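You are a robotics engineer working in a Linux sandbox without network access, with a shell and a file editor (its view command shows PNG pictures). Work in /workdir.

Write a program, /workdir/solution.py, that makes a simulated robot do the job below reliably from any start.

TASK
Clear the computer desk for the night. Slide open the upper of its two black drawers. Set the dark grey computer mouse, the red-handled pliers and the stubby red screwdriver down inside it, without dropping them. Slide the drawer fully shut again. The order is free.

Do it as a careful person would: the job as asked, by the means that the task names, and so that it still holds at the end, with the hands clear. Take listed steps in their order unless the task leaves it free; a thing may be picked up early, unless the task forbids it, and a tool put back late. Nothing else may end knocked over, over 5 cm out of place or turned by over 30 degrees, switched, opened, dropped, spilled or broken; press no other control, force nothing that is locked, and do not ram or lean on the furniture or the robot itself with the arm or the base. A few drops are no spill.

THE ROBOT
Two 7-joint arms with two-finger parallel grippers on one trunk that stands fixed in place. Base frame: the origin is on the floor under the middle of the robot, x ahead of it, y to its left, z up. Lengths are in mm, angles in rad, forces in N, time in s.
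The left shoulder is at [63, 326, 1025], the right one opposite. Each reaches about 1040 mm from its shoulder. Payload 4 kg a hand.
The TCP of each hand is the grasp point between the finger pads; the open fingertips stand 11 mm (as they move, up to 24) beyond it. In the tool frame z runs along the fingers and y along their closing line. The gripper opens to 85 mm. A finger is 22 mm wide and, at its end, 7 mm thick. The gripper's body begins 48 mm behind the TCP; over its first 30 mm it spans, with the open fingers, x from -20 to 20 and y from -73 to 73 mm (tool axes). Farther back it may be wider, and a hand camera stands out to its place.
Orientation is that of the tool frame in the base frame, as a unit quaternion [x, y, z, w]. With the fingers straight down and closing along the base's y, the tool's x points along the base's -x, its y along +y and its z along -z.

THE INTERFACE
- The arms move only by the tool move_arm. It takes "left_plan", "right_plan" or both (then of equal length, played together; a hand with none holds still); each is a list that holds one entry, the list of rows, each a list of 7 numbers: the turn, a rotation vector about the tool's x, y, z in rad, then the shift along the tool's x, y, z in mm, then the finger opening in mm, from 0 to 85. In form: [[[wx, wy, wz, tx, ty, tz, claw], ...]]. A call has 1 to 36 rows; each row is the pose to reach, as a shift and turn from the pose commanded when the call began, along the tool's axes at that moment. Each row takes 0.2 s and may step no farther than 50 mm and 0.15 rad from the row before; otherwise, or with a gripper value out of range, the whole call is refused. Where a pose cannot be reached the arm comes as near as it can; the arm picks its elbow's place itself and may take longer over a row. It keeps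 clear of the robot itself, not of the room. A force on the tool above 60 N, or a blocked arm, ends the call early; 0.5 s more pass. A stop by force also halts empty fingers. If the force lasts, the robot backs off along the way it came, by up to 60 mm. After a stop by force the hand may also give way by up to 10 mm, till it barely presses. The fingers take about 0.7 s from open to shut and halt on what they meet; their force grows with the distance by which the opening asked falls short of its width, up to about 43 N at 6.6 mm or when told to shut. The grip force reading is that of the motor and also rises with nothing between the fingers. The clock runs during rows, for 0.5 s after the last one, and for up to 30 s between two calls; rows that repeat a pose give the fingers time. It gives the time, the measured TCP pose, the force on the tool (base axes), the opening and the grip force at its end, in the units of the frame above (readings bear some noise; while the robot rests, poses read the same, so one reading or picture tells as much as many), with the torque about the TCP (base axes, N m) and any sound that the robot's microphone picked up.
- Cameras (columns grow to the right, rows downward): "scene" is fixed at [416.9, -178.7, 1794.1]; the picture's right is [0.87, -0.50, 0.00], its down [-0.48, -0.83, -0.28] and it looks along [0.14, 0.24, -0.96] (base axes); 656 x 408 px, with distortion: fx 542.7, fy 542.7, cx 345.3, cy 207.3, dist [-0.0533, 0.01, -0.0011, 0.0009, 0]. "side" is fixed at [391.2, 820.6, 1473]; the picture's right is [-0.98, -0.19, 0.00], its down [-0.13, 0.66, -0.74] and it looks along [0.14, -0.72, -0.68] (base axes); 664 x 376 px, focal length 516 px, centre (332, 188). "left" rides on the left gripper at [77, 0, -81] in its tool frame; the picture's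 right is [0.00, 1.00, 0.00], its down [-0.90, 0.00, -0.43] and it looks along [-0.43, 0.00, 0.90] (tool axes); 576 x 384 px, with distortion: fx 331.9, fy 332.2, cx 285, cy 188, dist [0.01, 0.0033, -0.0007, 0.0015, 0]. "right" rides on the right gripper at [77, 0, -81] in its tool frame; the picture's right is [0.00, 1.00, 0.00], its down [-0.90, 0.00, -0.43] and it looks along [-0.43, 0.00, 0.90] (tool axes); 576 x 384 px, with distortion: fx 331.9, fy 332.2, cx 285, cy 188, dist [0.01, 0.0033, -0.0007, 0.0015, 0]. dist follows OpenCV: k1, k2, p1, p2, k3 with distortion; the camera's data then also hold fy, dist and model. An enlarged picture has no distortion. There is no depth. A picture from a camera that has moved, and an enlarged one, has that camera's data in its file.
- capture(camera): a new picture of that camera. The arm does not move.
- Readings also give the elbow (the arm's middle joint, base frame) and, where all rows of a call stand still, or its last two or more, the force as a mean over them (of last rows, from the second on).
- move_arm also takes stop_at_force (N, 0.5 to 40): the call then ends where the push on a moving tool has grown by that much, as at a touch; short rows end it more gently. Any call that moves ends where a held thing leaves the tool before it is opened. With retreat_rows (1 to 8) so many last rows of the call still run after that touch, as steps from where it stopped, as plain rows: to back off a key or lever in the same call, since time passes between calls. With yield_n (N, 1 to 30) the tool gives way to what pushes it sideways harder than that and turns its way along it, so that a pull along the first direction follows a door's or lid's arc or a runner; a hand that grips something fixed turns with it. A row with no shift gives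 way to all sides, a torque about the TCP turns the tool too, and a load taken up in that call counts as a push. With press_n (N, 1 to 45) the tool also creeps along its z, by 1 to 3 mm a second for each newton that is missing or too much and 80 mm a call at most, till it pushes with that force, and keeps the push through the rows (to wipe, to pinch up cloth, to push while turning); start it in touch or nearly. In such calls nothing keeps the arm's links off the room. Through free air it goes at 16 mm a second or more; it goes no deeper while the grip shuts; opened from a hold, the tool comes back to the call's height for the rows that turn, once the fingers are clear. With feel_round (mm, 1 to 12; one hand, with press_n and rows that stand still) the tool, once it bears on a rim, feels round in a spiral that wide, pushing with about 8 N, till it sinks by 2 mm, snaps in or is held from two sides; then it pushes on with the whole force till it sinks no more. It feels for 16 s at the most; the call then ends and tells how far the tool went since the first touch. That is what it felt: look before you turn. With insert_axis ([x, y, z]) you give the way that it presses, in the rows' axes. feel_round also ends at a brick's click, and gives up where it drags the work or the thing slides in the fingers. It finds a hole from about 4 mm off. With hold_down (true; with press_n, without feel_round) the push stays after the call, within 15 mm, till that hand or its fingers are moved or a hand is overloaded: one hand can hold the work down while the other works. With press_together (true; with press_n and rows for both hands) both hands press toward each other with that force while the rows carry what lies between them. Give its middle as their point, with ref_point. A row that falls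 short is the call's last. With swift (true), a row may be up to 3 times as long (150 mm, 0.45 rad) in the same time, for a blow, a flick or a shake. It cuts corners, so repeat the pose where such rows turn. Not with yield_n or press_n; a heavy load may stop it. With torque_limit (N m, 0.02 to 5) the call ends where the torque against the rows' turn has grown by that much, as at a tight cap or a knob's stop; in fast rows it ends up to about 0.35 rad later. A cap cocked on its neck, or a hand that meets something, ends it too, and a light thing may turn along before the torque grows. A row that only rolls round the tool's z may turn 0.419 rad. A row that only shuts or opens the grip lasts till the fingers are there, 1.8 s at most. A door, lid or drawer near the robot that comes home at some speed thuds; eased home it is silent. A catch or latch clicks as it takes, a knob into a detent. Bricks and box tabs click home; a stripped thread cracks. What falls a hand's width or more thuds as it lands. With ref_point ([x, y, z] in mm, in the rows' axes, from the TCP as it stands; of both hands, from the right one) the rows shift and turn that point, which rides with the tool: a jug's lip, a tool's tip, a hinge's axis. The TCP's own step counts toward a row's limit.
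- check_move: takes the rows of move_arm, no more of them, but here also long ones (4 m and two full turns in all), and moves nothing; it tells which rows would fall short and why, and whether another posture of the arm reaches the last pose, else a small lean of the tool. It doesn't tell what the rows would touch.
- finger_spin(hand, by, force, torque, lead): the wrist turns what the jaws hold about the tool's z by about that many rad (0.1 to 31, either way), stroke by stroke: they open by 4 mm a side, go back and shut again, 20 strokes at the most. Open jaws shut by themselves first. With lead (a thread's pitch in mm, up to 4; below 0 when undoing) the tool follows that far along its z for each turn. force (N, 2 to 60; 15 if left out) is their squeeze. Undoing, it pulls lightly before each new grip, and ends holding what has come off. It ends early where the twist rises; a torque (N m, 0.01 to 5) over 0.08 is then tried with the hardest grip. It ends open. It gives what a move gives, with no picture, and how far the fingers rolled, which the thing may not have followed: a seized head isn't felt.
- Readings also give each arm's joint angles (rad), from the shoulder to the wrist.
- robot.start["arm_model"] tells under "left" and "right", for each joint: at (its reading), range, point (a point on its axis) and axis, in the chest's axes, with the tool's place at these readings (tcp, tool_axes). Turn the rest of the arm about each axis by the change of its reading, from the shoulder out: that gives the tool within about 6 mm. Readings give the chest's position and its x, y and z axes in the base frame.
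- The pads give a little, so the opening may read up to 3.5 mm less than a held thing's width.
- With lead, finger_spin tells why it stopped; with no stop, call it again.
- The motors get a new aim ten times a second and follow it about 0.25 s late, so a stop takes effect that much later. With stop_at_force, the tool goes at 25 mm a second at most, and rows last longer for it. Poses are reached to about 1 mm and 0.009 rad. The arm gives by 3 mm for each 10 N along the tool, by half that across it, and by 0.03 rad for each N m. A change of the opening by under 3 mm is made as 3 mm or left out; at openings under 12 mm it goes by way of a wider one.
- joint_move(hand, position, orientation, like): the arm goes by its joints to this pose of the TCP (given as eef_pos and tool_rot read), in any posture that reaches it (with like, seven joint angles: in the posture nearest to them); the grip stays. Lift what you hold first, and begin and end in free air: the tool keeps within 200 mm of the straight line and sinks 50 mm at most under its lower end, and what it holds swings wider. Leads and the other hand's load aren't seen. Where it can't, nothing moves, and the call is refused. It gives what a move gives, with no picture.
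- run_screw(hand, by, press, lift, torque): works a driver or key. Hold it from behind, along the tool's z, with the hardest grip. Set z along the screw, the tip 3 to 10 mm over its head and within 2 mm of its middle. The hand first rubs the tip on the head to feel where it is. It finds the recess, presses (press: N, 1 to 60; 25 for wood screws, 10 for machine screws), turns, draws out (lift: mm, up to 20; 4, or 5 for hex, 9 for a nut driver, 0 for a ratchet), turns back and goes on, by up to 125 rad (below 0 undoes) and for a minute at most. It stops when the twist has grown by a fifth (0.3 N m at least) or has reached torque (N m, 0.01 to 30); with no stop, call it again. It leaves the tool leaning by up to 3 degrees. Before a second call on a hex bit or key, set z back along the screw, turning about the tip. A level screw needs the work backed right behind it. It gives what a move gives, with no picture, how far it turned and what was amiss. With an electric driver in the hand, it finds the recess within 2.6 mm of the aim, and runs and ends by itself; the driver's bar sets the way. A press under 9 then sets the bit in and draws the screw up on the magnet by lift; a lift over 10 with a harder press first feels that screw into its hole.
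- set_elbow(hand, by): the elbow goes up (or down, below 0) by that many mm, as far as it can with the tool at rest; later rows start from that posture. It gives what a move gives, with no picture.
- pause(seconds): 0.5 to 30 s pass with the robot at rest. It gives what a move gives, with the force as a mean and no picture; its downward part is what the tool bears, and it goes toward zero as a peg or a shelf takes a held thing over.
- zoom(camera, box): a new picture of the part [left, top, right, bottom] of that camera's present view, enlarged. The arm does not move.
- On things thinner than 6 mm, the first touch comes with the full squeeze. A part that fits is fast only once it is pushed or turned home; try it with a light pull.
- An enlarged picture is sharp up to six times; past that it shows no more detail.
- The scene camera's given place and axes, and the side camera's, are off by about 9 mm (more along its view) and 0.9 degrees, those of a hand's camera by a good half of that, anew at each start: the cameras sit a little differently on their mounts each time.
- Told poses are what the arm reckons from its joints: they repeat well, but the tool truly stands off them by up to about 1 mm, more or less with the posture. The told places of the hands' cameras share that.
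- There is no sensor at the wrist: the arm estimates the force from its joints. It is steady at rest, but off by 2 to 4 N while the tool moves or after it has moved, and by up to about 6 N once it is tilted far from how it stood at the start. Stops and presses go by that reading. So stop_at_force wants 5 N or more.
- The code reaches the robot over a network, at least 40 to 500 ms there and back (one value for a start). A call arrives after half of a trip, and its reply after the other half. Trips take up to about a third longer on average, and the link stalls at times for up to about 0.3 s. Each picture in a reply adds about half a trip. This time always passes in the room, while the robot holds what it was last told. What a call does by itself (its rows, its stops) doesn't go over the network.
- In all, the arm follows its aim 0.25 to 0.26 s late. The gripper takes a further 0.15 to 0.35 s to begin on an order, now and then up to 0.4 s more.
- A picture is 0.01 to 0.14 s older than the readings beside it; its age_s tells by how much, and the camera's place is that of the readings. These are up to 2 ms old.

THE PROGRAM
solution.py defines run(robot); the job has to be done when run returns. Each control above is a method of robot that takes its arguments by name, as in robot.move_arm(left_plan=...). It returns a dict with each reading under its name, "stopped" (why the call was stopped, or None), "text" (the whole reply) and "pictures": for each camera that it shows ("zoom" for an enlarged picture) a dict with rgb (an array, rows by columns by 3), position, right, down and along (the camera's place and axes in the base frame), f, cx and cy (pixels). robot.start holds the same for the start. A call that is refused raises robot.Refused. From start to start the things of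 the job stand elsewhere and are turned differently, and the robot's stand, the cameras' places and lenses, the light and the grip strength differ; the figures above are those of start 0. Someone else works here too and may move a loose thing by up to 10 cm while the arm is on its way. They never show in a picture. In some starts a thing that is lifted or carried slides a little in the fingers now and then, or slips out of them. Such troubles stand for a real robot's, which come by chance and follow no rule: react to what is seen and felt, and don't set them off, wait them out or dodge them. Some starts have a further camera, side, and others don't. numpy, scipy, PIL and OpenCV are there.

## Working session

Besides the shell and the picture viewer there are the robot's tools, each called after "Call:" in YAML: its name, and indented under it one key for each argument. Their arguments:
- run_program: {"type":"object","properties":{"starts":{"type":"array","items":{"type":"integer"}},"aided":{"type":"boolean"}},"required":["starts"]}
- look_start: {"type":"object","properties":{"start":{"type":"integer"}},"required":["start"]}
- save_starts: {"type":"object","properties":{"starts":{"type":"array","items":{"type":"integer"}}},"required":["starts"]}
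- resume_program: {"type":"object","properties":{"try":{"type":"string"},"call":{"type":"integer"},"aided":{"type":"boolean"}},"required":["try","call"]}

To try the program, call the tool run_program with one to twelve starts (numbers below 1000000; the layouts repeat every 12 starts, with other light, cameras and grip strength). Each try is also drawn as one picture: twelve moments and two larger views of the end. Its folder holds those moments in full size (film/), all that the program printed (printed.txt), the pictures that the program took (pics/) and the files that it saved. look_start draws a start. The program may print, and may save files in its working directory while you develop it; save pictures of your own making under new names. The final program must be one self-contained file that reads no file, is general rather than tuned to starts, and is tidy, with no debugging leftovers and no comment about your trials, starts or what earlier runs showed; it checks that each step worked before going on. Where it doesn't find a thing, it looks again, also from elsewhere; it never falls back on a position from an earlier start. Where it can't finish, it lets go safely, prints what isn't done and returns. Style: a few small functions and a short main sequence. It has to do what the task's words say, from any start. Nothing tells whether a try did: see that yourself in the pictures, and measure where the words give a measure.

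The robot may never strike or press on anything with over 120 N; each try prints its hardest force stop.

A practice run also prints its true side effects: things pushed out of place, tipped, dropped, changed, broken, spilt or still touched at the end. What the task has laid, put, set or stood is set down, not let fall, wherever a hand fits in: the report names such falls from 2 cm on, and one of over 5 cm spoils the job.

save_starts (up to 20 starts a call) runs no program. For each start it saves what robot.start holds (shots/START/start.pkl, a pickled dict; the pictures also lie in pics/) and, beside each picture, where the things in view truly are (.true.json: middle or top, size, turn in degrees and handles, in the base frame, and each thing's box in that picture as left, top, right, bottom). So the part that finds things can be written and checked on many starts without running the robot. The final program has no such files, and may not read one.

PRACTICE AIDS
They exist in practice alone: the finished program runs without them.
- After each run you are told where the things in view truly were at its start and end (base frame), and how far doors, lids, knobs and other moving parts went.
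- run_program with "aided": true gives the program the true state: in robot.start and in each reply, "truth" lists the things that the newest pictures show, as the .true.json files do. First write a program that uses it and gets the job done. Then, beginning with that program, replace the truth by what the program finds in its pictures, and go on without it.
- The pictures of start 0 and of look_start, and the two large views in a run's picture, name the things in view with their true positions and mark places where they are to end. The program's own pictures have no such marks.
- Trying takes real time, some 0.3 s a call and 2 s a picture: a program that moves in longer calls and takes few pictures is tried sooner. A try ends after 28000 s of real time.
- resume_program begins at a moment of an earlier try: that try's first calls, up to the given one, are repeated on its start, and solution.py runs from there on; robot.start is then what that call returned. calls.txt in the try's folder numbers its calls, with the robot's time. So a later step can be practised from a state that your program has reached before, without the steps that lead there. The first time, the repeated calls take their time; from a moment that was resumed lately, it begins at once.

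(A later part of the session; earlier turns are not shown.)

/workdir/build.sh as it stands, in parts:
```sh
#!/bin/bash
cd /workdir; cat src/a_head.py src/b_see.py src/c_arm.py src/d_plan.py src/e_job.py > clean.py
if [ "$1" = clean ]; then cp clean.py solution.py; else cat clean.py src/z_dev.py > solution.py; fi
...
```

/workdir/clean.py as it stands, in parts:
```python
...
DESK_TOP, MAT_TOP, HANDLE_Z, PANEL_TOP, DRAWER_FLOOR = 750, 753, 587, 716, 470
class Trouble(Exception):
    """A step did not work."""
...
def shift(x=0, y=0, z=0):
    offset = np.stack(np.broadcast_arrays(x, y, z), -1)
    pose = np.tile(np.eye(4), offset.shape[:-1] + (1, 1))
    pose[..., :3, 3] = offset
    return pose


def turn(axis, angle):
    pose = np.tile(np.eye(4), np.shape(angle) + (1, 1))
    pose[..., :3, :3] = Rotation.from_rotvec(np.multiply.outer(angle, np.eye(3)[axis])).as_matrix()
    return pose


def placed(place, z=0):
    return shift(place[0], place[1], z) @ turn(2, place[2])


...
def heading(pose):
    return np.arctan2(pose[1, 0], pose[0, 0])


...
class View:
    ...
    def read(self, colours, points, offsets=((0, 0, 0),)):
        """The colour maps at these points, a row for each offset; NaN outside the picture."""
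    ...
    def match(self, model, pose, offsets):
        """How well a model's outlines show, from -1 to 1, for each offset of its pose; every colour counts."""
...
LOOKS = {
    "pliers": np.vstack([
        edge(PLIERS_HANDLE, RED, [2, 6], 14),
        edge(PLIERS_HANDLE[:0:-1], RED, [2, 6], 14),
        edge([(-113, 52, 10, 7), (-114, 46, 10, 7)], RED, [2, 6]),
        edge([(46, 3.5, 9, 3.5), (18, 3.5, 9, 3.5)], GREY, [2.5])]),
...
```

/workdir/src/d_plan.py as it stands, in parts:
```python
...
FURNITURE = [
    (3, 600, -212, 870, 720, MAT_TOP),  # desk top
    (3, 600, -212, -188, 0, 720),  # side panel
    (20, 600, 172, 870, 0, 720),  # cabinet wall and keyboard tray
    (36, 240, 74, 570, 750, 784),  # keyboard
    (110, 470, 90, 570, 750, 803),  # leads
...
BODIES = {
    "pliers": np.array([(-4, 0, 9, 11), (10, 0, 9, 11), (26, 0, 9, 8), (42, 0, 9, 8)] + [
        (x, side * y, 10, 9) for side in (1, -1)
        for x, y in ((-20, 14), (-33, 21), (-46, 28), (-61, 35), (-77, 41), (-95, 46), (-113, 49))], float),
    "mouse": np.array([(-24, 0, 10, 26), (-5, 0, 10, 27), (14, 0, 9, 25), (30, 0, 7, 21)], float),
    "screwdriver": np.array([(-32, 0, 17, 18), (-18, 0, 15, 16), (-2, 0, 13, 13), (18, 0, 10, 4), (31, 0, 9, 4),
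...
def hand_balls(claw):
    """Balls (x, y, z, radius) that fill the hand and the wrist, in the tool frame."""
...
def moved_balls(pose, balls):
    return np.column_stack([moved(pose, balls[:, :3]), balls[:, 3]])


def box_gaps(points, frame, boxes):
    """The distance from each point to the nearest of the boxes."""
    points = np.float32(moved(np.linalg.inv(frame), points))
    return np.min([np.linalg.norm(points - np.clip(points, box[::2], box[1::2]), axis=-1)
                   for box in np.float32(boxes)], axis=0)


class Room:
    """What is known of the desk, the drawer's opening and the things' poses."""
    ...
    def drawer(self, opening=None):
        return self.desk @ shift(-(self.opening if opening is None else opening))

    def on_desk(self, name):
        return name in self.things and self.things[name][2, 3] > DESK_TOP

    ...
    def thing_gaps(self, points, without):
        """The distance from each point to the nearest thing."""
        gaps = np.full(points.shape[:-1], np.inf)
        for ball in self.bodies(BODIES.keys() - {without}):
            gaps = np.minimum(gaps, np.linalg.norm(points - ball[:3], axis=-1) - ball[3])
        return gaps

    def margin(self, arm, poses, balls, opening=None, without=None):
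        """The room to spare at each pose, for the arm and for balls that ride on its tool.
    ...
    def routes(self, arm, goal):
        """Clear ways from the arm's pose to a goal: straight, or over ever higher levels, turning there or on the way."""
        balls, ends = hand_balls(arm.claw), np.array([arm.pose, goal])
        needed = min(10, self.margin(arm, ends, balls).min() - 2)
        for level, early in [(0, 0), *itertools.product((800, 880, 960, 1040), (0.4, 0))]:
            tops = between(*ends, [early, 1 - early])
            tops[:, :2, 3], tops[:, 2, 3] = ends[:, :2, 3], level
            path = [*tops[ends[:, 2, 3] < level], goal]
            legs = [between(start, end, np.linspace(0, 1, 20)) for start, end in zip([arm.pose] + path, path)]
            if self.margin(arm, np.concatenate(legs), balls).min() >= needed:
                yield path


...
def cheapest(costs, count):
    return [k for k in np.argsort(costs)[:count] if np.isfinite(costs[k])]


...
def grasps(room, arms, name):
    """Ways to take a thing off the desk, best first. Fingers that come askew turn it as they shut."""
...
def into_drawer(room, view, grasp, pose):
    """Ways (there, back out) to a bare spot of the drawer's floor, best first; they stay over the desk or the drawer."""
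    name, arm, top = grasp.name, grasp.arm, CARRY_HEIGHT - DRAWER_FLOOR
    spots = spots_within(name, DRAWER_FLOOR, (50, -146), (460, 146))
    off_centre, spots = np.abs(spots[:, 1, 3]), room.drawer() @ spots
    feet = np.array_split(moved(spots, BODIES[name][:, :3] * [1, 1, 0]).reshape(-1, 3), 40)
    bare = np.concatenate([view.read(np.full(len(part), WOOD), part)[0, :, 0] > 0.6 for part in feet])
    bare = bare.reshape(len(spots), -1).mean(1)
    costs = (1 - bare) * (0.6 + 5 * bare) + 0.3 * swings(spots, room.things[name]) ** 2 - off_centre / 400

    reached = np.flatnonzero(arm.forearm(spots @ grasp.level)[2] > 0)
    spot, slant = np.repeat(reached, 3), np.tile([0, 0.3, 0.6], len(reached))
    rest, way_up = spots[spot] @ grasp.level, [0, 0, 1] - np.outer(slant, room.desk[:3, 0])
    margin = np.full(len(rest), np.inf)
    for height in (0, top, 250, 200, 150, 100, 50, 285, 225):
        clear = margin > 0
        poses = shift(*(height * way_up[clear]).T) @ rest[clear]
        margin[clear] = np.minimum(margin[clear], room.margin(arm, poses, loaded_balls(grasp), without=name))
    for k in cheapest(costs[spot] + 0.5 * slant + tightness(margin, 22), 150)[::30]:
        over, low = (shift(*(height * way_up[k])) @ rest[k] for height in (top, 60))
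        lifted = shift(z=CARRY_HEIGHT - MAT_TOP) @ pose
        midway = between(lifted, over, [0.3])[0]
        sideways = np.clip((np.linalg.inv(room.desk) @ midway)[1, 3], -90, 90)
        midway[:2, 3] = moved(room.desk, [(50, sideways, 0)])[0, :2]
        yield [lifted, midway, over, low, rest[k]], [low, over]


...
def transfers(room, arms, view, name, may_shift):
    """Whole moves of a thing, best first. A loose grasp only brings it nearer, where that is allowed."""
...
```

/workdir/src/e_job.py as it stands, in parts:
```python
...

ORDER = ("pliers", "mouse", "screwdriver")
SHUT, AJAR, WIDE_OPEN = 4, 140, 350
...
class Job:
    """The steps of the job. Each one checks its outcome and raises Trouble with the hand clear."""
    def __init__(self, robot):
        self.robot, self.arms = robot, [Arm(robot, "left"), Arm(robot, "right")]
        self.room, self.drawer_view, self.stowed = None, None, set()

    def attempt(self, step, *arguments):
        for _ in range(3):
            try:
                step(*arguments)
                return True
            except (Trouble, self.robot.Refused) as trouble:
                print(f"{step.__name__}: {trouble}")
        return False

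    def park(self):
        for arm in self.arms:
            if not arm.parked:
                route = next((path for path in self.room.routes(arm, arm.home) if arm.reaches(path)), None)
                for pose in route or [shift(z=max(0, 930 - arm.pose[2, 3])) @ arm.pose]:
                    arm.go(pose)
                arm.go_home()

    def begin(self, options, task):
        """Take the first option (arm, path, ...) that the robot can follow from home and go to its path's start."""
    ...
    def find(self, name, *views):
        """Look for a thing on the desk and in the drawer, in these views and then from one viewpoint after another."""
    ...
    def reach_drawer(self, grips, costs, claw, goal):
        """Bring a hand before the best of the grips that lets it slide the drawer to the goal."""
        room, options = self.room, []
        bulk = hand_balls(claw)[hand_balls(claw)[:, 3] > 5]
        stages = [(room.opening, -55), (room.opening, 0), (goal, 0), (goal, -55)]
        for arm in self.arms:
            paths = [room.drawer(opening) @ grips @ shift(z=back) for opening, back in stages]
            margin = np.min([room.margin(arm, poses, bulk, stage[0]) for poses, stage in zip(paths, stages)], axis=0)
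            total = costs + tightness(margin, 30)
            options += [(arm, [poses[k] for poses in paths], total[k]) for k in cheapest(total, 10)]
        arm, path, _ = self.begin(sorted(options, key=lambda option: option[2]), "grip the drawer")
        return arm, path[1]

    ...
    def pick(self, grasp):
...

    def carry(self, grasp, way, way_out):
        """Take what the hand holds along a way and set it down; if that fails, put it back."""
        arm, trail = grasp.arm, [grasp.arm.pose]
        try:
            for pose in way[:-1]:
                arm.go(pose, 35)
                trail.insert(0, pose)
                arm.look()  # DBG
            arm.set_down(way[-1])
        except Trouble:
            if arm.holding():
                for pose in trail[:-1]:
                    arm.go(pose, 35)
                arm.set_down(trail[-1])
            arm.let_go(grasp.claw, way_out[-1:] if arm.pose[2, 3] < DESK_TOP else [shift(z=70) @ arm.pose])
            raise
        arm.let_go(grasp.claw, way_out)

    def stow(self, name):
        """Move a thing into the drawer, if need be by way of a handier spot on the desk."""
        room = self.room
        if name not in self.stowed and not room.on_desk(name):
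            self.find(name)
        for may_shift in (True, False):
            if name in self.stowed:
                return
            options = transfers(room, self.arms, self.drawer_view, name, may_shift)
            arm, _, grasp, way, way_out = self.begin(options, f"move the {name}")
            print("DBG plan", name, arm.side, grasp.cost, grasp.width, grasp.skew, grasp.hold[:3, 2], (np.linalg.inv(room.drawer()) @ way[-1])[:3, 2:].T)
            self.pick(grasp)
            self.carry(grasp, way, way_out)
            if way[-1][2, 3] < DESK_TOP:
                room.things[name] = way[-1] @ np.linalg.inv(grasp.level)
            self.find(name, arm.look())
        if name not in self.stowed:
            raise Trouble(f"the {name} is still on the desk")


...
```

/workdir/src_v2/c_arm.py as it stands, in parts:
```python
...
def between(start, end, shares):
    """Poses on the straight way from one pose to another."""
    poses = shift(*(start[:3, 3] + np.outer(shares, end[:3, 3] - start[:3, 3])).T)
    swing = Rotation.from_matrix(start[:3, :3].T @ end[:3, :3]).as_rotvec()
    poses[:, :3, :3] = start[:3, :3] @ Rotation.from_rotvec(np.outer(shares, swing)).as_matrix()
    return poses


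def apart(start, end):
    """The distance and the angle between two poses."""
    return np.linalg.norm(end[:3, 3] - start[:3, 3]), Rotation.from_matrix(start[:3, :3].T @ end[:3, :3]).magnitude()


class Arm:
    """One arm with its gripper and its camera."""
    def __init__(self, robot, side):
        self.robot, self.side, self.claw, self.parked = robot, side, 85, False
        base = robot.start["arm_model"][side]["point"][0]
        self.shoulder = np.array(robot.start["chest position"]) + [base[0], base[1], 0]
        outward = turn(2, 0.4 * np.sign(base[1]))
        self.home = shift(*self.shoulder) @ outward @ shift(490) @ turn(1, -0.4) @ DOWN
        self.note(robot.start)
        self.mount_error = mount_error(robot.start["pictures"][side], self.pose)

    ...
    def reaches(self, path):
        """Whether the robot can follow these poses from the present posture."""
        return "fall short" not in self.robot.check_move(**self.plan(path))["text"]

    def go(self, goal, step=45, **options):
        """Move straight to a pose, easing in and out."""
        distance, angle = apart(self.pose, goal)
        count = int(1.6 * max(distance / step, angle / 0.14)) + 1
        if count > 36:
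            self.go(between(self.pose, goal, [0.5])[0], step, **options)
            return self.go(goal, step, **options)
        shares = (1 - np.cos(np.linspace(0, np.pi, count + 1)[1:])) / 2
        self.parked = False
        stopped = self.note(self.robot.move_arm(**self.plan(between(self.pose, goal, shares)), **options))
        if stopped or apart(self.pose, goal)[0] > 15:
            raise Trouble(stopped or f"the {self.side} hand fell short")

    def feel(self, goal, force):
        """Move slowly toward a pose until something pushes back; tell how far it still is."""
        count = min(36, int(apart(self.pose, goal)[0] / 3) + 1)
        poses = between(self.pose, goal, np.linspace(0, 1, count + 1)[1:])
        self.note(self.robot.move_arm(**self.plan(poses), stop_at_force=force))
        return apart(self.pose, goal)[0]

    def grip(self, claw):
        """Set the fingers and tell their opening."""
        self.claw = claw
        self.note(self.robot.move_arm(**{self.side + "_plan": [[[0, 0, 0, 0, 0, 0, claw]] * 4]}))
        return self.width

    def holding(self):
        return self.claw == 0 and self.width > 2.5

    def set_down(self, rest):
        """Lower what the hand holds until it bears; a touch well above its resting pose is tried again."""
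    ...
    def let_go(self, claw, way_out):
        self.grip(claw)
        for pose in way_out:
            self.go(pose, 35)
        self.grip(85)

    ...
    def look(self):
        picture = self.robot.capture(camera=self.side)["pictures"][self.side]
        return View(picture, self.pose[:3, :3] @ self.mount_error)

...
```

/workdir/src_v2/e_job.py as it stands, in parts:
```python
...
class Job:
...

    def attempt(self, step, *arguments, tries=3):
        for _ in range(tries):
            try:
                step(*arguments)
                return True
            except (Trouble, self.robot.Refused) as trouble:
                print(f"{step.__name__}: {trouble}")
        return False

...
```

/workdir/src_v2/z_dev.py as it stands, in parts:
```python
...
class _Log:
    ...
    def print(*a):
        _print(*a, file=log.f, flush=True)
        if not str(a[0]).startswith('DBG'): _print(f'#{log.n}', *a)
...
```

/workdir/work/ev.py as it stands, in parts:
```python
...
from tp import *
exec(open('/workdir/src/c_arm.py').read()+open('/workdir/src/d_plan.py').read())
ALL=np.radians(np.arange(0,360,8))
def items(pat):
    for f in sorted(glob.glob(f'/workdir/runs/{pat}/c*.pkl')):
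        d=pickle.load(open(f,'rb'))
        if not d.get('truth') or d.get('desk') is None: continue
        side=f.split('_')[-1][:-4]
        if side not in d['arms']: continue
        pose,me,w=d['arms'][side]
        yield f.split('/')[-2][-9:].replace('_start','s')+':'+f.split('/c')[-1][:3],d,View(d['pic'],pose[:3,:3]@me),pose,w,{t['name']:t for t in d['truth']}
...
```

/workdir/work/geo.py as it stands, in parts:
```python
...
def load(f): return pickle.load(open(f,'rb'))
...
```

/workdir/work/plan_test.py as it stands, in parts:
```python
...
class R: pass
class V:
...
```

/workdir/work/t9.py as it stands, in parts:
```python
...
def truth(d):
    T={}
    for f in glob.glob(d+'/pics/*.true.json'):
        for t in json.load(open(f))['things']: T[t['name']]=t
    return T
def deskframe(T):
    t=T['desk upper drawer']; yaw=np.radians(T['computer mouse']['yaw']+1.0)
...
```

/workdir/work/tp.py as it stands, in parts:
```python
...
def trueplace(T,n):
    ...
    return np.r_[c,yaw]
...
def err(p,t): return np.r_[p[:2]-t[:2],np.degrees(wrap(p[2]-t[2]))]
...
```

View /workdir/work/v.png

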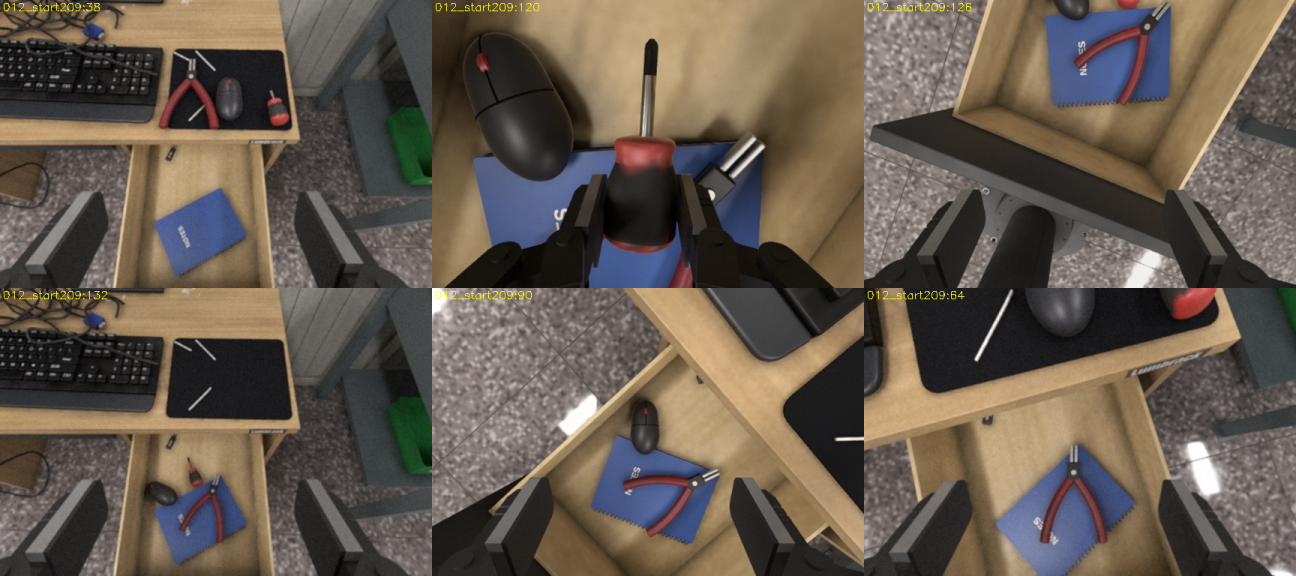

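```bash
cd /workdir && cat > work/movers.py <<'EOF'
import sys,glob,re; sys.path.insert(0,'/workdir/work')
from tp import *
from t9 import truth
for run in sorted(glob.glob('/workdir/runs/'+sys.argv[1])):
    T=truth('/workdir/shots/%d'%(int(run.split('start')[1])%12)); out={}
    for l in open(run+'/log.txt'):
        m=re.match(r'DBG spot (\w+) 753 \[(.*)\] ([-\d.]+)',l)
        if m and float(m[3])>0.7: out.setdefault(m[1],[]).append(np.abs(err(np.array(m[2].split(),float),trueplace(T,m[1]))))
    print(run.split('/')[-1],' | '.join(n[:3]+' '+' '.join('%.0f'%np.hypot(*e[:2]) for e in E) for n,E in out.items()))
EOF
python3 work/movers.py '01[012]*'
python3 - <<'EOF'
s=open('/workdir/src/d_plan.py').read()
s=s.replace("(0.4, 0))]:","(0, 0.4))]:")
open('/workdir/src/d_plan.py','w').write(s)
s=open('/workdir/src/c_arm.py').read()
s=s.replace("""        self.robot, self.side, self.claw, self.parked = robot, side, 85, False
""","""        self.robot, self.side, self.claw, self.parked, self.missed = robot, side, 85, False, []
""")
s=s.replace('''        """Whether the robot can follow these poses from the present posture."""
''','''        """Whether the robot can follow these poses from the present posture; none may be like one that it has missed."""
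        if any(np.less(apart(pose, miss), (25, 0.25)).all() for pose in path for miss in self.missed):
            return False
''')
s=s.replace('''        if stopped or apart(self.pose, goal)[0] > 15:
            raise Trouble(stopped or f"the {self.side} hand fell short")
''','''        if stopped:
            raise Trouble(stopped)
        if np.greater(apart(self.pose, goal), (15, 0.2)).any():
            self.missed.append(goal)
            raise Trouble(f"the {self.side} hand fell short")
''')
s=s.replace('''        return self.claw == 0 and self.width > 2.5
''','''        return self.grip(0) > 2.5
''')
open('/workdir/src/c_arm.py','w').write(s)
EOF
sed -n 25,95p src/c_arm.py
```

```text
010_start10 pli 2 1 1 | scr 2 2 3 3 3 3 143 142 143 | mou 5 1 1 2 2
010_start3 pli 4 1 1 | scr 5 4 2 2 125 126 126 | mou 4 2 2 1 1
010_start7 pli 9 0 3 | scr 5 1 2 1 2 2 | mou 7 3 2
010_start9 pli 8 4 5 | scr 9 5 5 4 1 1 76 76 76 | mou 6 2 3 4 3
011_start12 pli 5 3 2 | mou 3 1 1 2 2 | scr 3 2 2 2
011_start13 pli 7 3 3 | scr 7 1 1 1 1 1 | mou 8 3 4 2 2
011_start14 pli 3 2 1 | scr 3 1 1 1 2 2 | mou 4 3 2 2 2
011_start16 pli 6 3 4 | scr 5 3 2 3 2 2 | mou 5 2 0 3 3
011_start17 pli 2 2 4 | scr 2 3 2 1 1 1 | mou 2 2 3 2 1
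011_start18 pli 9 3 1 | scr 8 2 3 2 2 2 | mou 6 2 3 2 2
011_start19 pli 11 1 4 | scr 4 9 5 4 7 | mou 3 5 1 3
011_start20 pli 11 4 5 | scr 7 4 3 3 3 3 161 163 163 | mou 10 3 1 3 3
011_start23 pli 10 3 3 | scr 9 3 1 4 4 | mou 11 6 5 3 2
012_start200 pli 8 2 3 | scr 9 5 4 3 5 4 155 154 156 | mou 10 5 5 4 3
012_start201 pli 2 2 2 | scr 4 2 3 2 2 2 3 68 72 71 | mou 1 1 1 1 1
012_start202 pli 8 4 2 | scr 7 4 4 5 6 5 136 135 137 | mou 9 5 5 5 4
012_start203 pli 4 2 3 | scr 3 4 2 1 3 2 | mou 0 2 2 1 1
012_start204 
012_start205 pli 6 1 1 | scr 5 2 4 5 2 2 | mou 4 4 4 2 2
012_start206 pli 5 1 2 | scr 5 1 1 0 1 1 | mou 7 2 3 2 1
012_start207 pli 5 3 3 | scr 5 2 4 4 124 125 124 | mou 5 1 2 3 2
012_start208 pli 3 2 2 | scr 3 2 3 2 3 2 | mou 5 3 2 3 2
012_start209 pli 4 3 3 | scr 4 2 2 2 3 3 | mou 4 1 0 3 2
012_start210 pli 2 1 3 | scr 2 2 1 0 2 0 | mou 2 4 4 1 1
012_start211 pli 3 2 1 | scr 2 2 2 1 3 1 | mou 7 2 2 1
    def __init__(self, robot, side):
        self.robot, self.side, self.claw, self.parked, self.missed = robot, side, 85, False, []
        base = robot.start["arm_model"][side]["point"][0]
        self.shoulder = np.array(robot.start["chest position"]) + [base[0], base[1], 0]
        outward = turn(2, 0.4 * np.sign(base[1]))
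        self.home = shift(*self.shoulder) @ outward @ shift(490) @ turn(1, -0.4) @ DOWN
        self.note(robot.start)
        self.mount_error = mount_error(robot.start["pictures"][side], self.pose)

    def note(self, reply):
        self.pose = shift(*reply[self.side + "_eef_pos"])
        self.pose[:3, :3] = Rotation.from_quat(reply[self.side + "_tool_rot"]).as_matrix()
        self.width = reply[self.side + "_grip_width"]
        return reply["stopped"]

    def plan(self, poses):
        steps = np.linalg.inv(self.pose) @ np.array(poses)
        turns = Rotation.from_matrix(steps[:, :3, :3]).as_rotvec()
        return {self.side + "_plan": [np.column_stack([turns, steps[:, :3, 3], [self.claw] * len(steps)]).tolist()]}

    def reaches(self, path):
        """Whether the robot can follow these poses from the present posture; none may be like one that it has missed."""
        if any(np.less(apart(pose, miss), (25, 0.25)).all() for pose in path for miss in self.missed):
            return False
        return "fall short" not in self.robot.check_move(**self.plan(path))["text"]

    def go(self, goal, step=45, **options):
        """Move straight to a pose, easing in and out."""
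        distance, angle = apart(self.pose, goal)
        count = int(1.6 * max(distance / step, angle / 0.14)) + 1
        if count > 36:
            self.go(between(self.pose, goal, [0.5])[0], step, **options)
            return self.go(goal, step, **options)
        shares = (1 - np.cos(np.linspace(0, np.pi, count + 1)[1:])) / 2
        self.parked = False
        stopped = self.note(self.robot.move_arm(**self.plan(between(self.pose, goal, shares)), **options))
        if stopped:
            raise Trouble(stopped)
        if np.greater(apart(self.pose, goal), (15, 0.2)).any():
            self.missed.append(goal)
            raise Trouble(f"the {self.side} hand fell short")

    def feel(self, goal, force):
        """Move slowly toward a pose until something pushes back; tell how far it still is."""
        count = min(36, int(apart(self.pose, goal)[0] / 3) + 1)
        poses = between(self.pose, goal, np.linspace(0, 1, count + 1)[1:])
        self.note(self.robot.move_arm(**self.plan(poses), stop_at_force=force))
        return apart(self.pose, goal)[0]

    def grip(self, claw):
        """Set the fingers and tell their opening."""
        self.claw = claw
        self.note(self.robot.move_arm(**{self.side + "_plan": [[[0, 0, 0, 0, 0, 0, claw]] * 4]}))
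        return self.width

    def holding(self):
        return self.grip(0) > 2.5

    def set_down(self, rest):
        """Lower what the hand holds until it bears; a touch well above its resting pose is tried again."""
        beyond = between(self.pose, rest, [1 + 12 / apart(self.pose, rest)[0]])[0]
        for force, height in ((6, 18), (10, 35)):
            self.feel(beyond, force)
            print("DBG set down", self.pose[2, 3] - rest[2, 3], self.width)
            if not self.holding():
                raise Trouble("the load slipped out")
            if self.pose[2, 3] - rest[2, 3] < height:
                return
        raise Trouble("something is in the way of the load")

    def let_go(self, claw, way_out):
```

```bash
cd /workdir && python3 - <<'EOF'
s=open('src/c_arm.py').read()
s=s.replace("        if np.greater(apart(self.pose, goal), (15, 0.2)).any():\n","        if apart(self.pose, goal)[0] > 15:\n")
s=s.replace("""        beyond = between(self.pose, rest, [1 + 12 / apart(self.pose, rest)[0]])[0]
        for force, height in ((6, 18), (10, 35)):
            self.feel(beyond, force)
""","""        for force, height in ((6, 18), (10, 35)):
            self.feel(shift(z=-12) @ rest, force)
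""")
open('src/c_arm.py','w').write(s)
s=open('src/d_plan.py').read()
s=s.replace("[(50, sideways, 0)]","[(20, sideways, 0)]")
open('src/d_plan.py','w').write(s)
s=open('src/e_job.py').read()
s=s.replace("for k in cheapest(total, 10)]","for k in cheapest(total, 30)]")
a=s.index('    def carry('); b=s.index('    def stow(')
s=s[:a]+'''    def carry(self, grasp, way, way_out):
        """Take what the hand holds along a way and set it down; if that fails, put it back."""
        arm, trail = grasp.arm, [grasp.arm.pose]
        try:
            for pose in way[:-1]:
                arm.go(pose, 35)
                trail.insert(0, pose)
            arm.set_down(way[-1])
        except Trouble:
            try:
                if arm.holding():
                    for pose in trail[:-1]:
                        arm.go(pose, 35)
                    arm.set_down(trail[-1])
            finally:
                arm.let_go(grasp.claw, way_out[-1:] if arm.pose[2, 3] < DESK_TOP else [shift(z=70) @ arm.pose])
            raise

    def release(self, grasp, way_out):
        """Let go and back out; give a close view and a wider one of what was set down."""
        arm = grasp.arm
        arm.grip(grasp.claw)
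        arm.go(way_out[0], 35)
        close = arm.look()
        arm.let_go(grasp.claw, way_out[1:])
        return arm.look(), close

'''+s[b:]
s=s.replace("self.find(name, arm.look())","self.find(name, *self.release(grasp, way_out))")
open('src/e_job.py','w').write(s)
EOF
./build.sh
cat > work/cover.py <<'EOF'
import sys; sys.path.insert(0,'work')
from plan_test import *
seed=int(sys.argv[1]); rng=np.random.default_rng(seed); N=int(sys.argv[2]); bad=0; shifts=0
for k in range(N):
    i=int(rng.integers(12)); d=f'shots/{i}'; r=R(); r.start=load(d+'/start.pkl'); T=truth(d); o,yaw=deskframe(T)
    arms=[Arm(r,'left'),Arm(r,'right')]; room=Room(placed([*o,yaw]))
    room.things={n:placed(trueplace(T,n),753) for n in LOOKS}; room.opening=300 if i==7 else 345
    n=ORDER[k%3]; P0=room.things[n]
    while True:
        a,dd=rng.uniform(0,6.283),rng.uniform(40,100); dy=rng.uniform(-.5,.5)
        P=shift(dd*np.cos(a),dd*np.sin(a))@P0@turn(2,dy); B=moved_balls(P,BODIES[n]); L=moved_balls(np.linalg.inv(room.desk),B)
        if (L[:,0]-L[:,3]).min()>0 and (L[:,1]-L[:,3]).min()>-215 and (room.thing_gaps(B[:,:3],n)-B[:,3]).min()>2 and (box_gaps(B[:,:3],room.desk,FURNITURE[3:])-B[:,3]).min()>0: break
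    room.things[n]=P; Q=np.linalg.inv(room.desk)@P; log=[]
    for m in 2*ORDER:
        if not room.on_desk(m): continue
        for may in (True,False):
            o=next(transfers(room,arms,V(),m,may),None)
            if o is None: log.append(m[:3]+':none'); break
            arm,path,g,way,out=o; room.things[m]=way[-1]@np.linalg.inv(g.level)
            log.append(f"{m[:3]}:{g.arm.side[0]}{g.cost:.1f}{'' if g.firm else '~'}{'S' if len(way)==3 else ''}")
            if not room.on_desk(m): break
    left=[m for m in ORDER if room.on_desk(m)]; bad+=bool(left)
    print(i,n,Q[:2,3].round(),round(np.degrees(heading(Q))),' '.join(log),'FAIL' if left else '',flush=True)
print('bad',bad,'of',N)
EOF
(timeout 560 python3 work/cover.py 1 66 > /tmp/a.txt 2>&1 & timeout 560 python3 work/cover.py 2 66 > /tmp/b.txt 2>&1; wait; cat /tmp/a.txt /tmp/b.txt | grep -E "none|FAIL|bad|rror|~ |~$"; cat /tmp/a.txt /tmp/b.txt | wc -l; cat /tmp/a.txt /tmp/b.txt | grep -E "(pli|mou):[^ ]*S" | head -40)
```

```text
825 clean.py
11 pliers [224. -48.] 11 pli:l5.4~S pli:l5.2~ mou:r1.3 scr:l1.2 
3 screwdriver [ 284. -145.] 62 pli:l2.1 mou:r1.1 scr:none scr:none FAIL
11 pliers [227.  33.] 13 pli:l12.6~S pli:l6.3~ mou:r1.3 scr:l1.2 
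11 pliers [209. -24.] 22 pli:l5.3~S pli:l5.5~ mou:r1.3 scr:l1.2 
11 pliers [210.  46.] 15 pli:r9.5~S pli:r4.5~ mou:r1.3 scr:l1.2 
3 pliers [225. -15.] -15 pli:none mou:r1.1 scr:r8.5~S scr:r0.2 pli:r4.7~S pli:r1.9 
bad 1 of 66
2 pliers [166.  45.] 17 pli:r6.9~S pli:r4.5~ mou:r1.3 scr:r0.3 
4 pliers [191.  50.] 19 pli:l8.1~S pli:l5.9~ mou:l1.3 scr:r0.5 
8 pliers [211. -29.] 23 pli:l5.6~S pli:l5.5~ mou:r1.3 scr:l1.7 
8 pliers [222. -19.] 27 pli:l5.4~S pli:l5.2~ mou:r1.3 scr:l1.7 
3 pliers [229.  51.] 21 pli:none mou:r1.1 scr:r8.5~S scr:r0.2 pli:r6.1~S pli:r1.9 
8 pliers [235.  21.] 26 pli:l6.0~S pli:l5.2~ mou:r1.3 scr:l1.7 
4 pliers [221. -20.] 22 pli:l4.7~S pli:l4.7~ mou:l1.3 scr:r0.5 
9 pliers [203. -36.] 19 pli:l5.3~S pli:l5.1~ mou:l1.3 scr:r7.7~S scr:r0.5 
9 screwdriver [ 208. -156.] -102 pli:l1.6 mou:l1.3 scr:none scr:none FAIL
3 screwdriver [ 288. -165.] 77 pli:l2.1 mou:r1.1 scr:none scr:none FAIL
4 pliers [228.  45.] 26 pli:none mou:l1.3 scr:r0.5 pli:r10.2~S pli:r2.6 
bad 2 of 66
134
5 pliers [221.  48.] 20 pli:r5.3~S pli:r2.7 mou:r1.0 scr:r0.0 
11 pliers [224. -48.] 11 pli:l5.4~S pli:l5.2~ mou:r1.3 scr:l1.2 
4 mouse [ 126. -116.] 8 pli:l1.6 mou:r8.2~S mou:r1.4 scr:r0.5 
11 pliers [227.  33.] 13 pli:l12.6~S pli:l6.3~ mou:r1.3 scr:l1.2 
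11 pliers [209. -24.] 22 pli:l5.3~S pli:l5.5~ mou:r1.3 scr:l1.2 
9 mouse [140. -72.] 5 pli:l1.7 mou:l3.7~S mou:l1.2 scr:r7.7~S scr:r0.5 
9 screwdriver [  95. -163.] -69 pli:l1.6 mou:l4.8~S mou:l1.1 scr:l1.5 
11 pliers [210.  46.] 15 pli:r9.5~S pli:r4.5~ mou:r1.3 scr:l1.2 
3 pliers [225. -15.] -15 pli:none mou:r1.1 scr:r8.5~S scr:r0.2 pli:r4.7~S pli:r1.9 
8 mouse [126. -94.] 12 pli:l1.8 mou:r3.1~S mou:r1.2 scr:l1.7 
4 screwdriver [ 101. -125.] 25 pli:l1.6 mou:l4.8~S mou:l1.2 scr:r0.3 
2 pliers [166.  45.] 17 pli:r6.9~S pli:r4.5~ mou:r1.3 scr:r0.3 
4 pliers [191.  50.] 19 pli:l8.1~S pli:l5.9~ mou:l1.3 scr:r0.5 
8 pliers [211. -29.] 23 pli:l5.6~S pli:l5.5~ mou:r1.3 scr:l1.7 
4 mouse [  92. -123.] 24 pli:l1.6 mou:l8.5~S mou:l1.1 scr:r0.5 
8 pliers [222. -19.] 27 pli:l5.4~S pli:l5.2~ mou:r1.3 scr:l1.7 
10 mouse [138. -75.] 0 pli:l1.4 mou:r4.5~S mou:r1.0 scr:l3.3~S scr:l0.2 
3 pliers [229.  51.] 21 pli:none mou:r1.1 scr:r8.5~S scr:r0.2 pli:r6.1~S pli:r1.9 
8 pliers [235.  21.] 26 pli:l6.0~S pli:l5.2~ mou:r1.3 scr:l1.7 
4 pliers [221. -20.] 22 pli:l4.7~S pli:l4.7~ mou:l1.3 scr:r0.5 
9 pliers [203. -36.] 19 pli:l5.3~S pli:l5.1~ mou:l1.3 scr:r7.7~S scr:r0.5 
4 pliers [228.  45.] 26 pli:none mou:l1.3 scr:r0.5 pli:r10.2~S pli:r2.6 
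```

```bash
cd /workdir && python3 --version && python3 - <<'EOF'
s=open('src/e_job.py').read()
s=s.replace("self.room, self.drawer_view, self.stowed = None, None, set()","self.room, self.drawer_view, self.shifted, self.stowed = None, None, set(), set()")
s=s.replace("""    def attempt(self, step, *arguments):
        for _ in range(3):""","""    def attempt(self, step, *arguments, tries=3):
        for _ in range(tries):""")
a=s.index('    def stow(')
s=s[:a]+'''    def advance(self, name):
        """Take a thing one step on: find it, bring it to a handier spot, or put it into the drawer."""
        room = self.room
        if not room.on_desk(name):
            return self.find(name)
        options = transfers(room, self.arms, self.drawer_view, name, name not in self.shifted)
        arm, _, grasp, way, way_out = self.begin(options, f"move the {name}")
        print("DBG plan", name, arm.side, grasp.cost, grasp.width, grasp.skew, grasp.hold[:3, 2], (np.linalg.inv(room.drawer()) @ way[-1])[:3, 2:].T)
        self.pick(grasp)
        self.carry(grasp, way, way_out)
        if way[-1][2, 3] < DESK_TOP:
            room.things[name] = way[-1] @ np.linalg.inv(grasp.level)
        else:
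            self.shifted.add(name)
        self.find(name, *self.release(grasp, way_out))

    def handy(self, name):
        return self.room.on_desk(name) and any(grasp.firm for grasp in grasps(self.room, self.arms, name)[:1])

    def fill_drawer(self):
        """Stow the things. One that offers no firm grasp waits until the others are out of its way."""
        steps_left = dict.fromkeys(THINGS, 8)
        while steps_left:
            name = next(filter(self.handy, steps_left), max(steps_left, key=steps_left.get))
            self.attempt(self.advance, name, tries=1)
            steps_left[name] -= 1
            if name in self.stowed or not steps_left[name]:
                del steps_left[name]


def run(robot):
    job, shut = Job(robot), True
    if job.attempt(job.find_desk):
        if job.attempt(job.open_drawer):
            job.fill_drawer()
        shut = job.room.opening <= SHUT or job.attempt(job.shut_drawer)
        job.attempt(job.park)
    undone = [f"put the {name} into the drawer" for name in THINGS if name not in job.stowed]
    undone += [] if shut else ["shut the drawer"]
    print("Not done: " + "; ".join(undone) if undone else "Done.")
'''
s=s.replace('ORDER = ("pliers", "mouse", "screwdriver")','THINGS = ("pliers", "mouse", "screwdriver")')
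open('src/e_job.py','w').write(s)
EOF
sed -i 's/ORDER/THINGS/g' work/plan_test.py work/cover.py
cat > src/y_fault.py <<'EOF'


# ---- fault injection (development only)
_carry, _fill = Job.carry, Job.fill_drawer
_FAULTS = {}
def _faulty_carry(self, grasp, way, way_out):
    arm, kind = grasp.arm, _FAULTS.get(grasp.name)
    if kind in ('slip_low', 'slip_mid', 'slip_over') and len(way) > 3:
        del _FAULTS[grasp.name]
        go, at = arm.go, way[{'slip_low': 0, 'slip_mid': 1, 'slip_over': 3}[kind]]
        def faulty(pose, *a, **k):
            if pose is not at: return go(pose, *a, **k)
            del arm.go
            go(between(arm.pose, pose, [0.7 if kind == 'slip_low' else 0.3])[0]); arm.grip(85); arm.claw = 0
            raise Trouble('FAULT ' + kind + ' ' + grasp.name)
        arm.go = faulty
    return _carry(self, grasp, way, way_out)
def _faulty_fill(self):
    rng = np.random.default_rng(int(self.robot.start['pictures']['scene']['rgb'].sum())); room = self.room
    kinds = rng.permutation(['mover', 'mover', 'slip_low', 'slip_mid', 'slip_over'])
    plan = dict(zip(THINGS, kinds)); print('FAULTS', {k: str(v) for k, v in plan.items()}); stale = dict(room.things)
    for name in THINGS:
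        if plan[name] != 'mover': continue
        def options():
            for grasp in grasps(room, self.arms, name)[:6]:
                for _ in range(150):
                    a, d = rng.uniform(0, 6.283), rng.uniform(60, 100)
                    P = shift(d * np.cos(a), d * np.sin(a)) @ room.things[name] @ turn(2, rng.uniform(-.5, .5))
                    B = moved_balls(P, BODIES[name]); L = moved_balls(np.linalg.inv(room.desk), B); rest = P @ grasp.level
                    if (L[:, 0] - L[:, 3]).min() > 8 and (L[:, 1] - L[:, 3]).min() > -200 and (room.thing_gaps(B[:, :3], name) - B[:, 3]).min() > 6 \
                            and (box_gaps(B[:, :3], room.desk, FURNITURE[3:]) - B[:, 3]).min() > 4 and room.margin(grasp.arm, rest[None], hand_balls(grasp.claw), without=name)[0] > 2:
                        pose = room.things[name] @ grasp.hold; way = [shift(z=55) @ pose, shift(z=55) @ rest, rest]
                        yield grasp.arm, [pose @ shift(z=-130), pose] + way, grasp, way, [shift(z=70) @ rest]
        try:
            arm, _, grasp, way, way_out = self.begin(options(), 'fake a mover')
            self.pick(grasp); _carry(self, grasp, way, way_out); self.find(name, *self.release(grasp, way_out))
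            print('FAULT moved', name, (np.linalg.inv(room.desk) @ room.things[name])[:2, 3].round())
        except Trouble as t: print('FAULT failed', t)
    self.park(); room.things = stale; _FAULTS.update(plan)
    _fill(self)
Job.carry, Job.fill_drawer = _faulty_carry, _faulty_fill
EOF
cat > build.sh <<'EOF'
#!/bin/bash
cd /workdir; cat src/a_head.py src/b_see.py src/c_arm.py src/d_plan.py src/e_job.py > clean.py
case "$1" in
  clean) grep -v 'DBG' clean.py > solution.py;;
  fault) cat clean.py src/y_fault.py src/z_dev.py > solution.py;;
  *) cat clean.py src/z_dev.py > solution.py;;
esac
python3 -m py_compile solution.py && wc -l solution.py
EOF
./build.sh fault
```

```text
Python 3.13.15
921 solution.py
```

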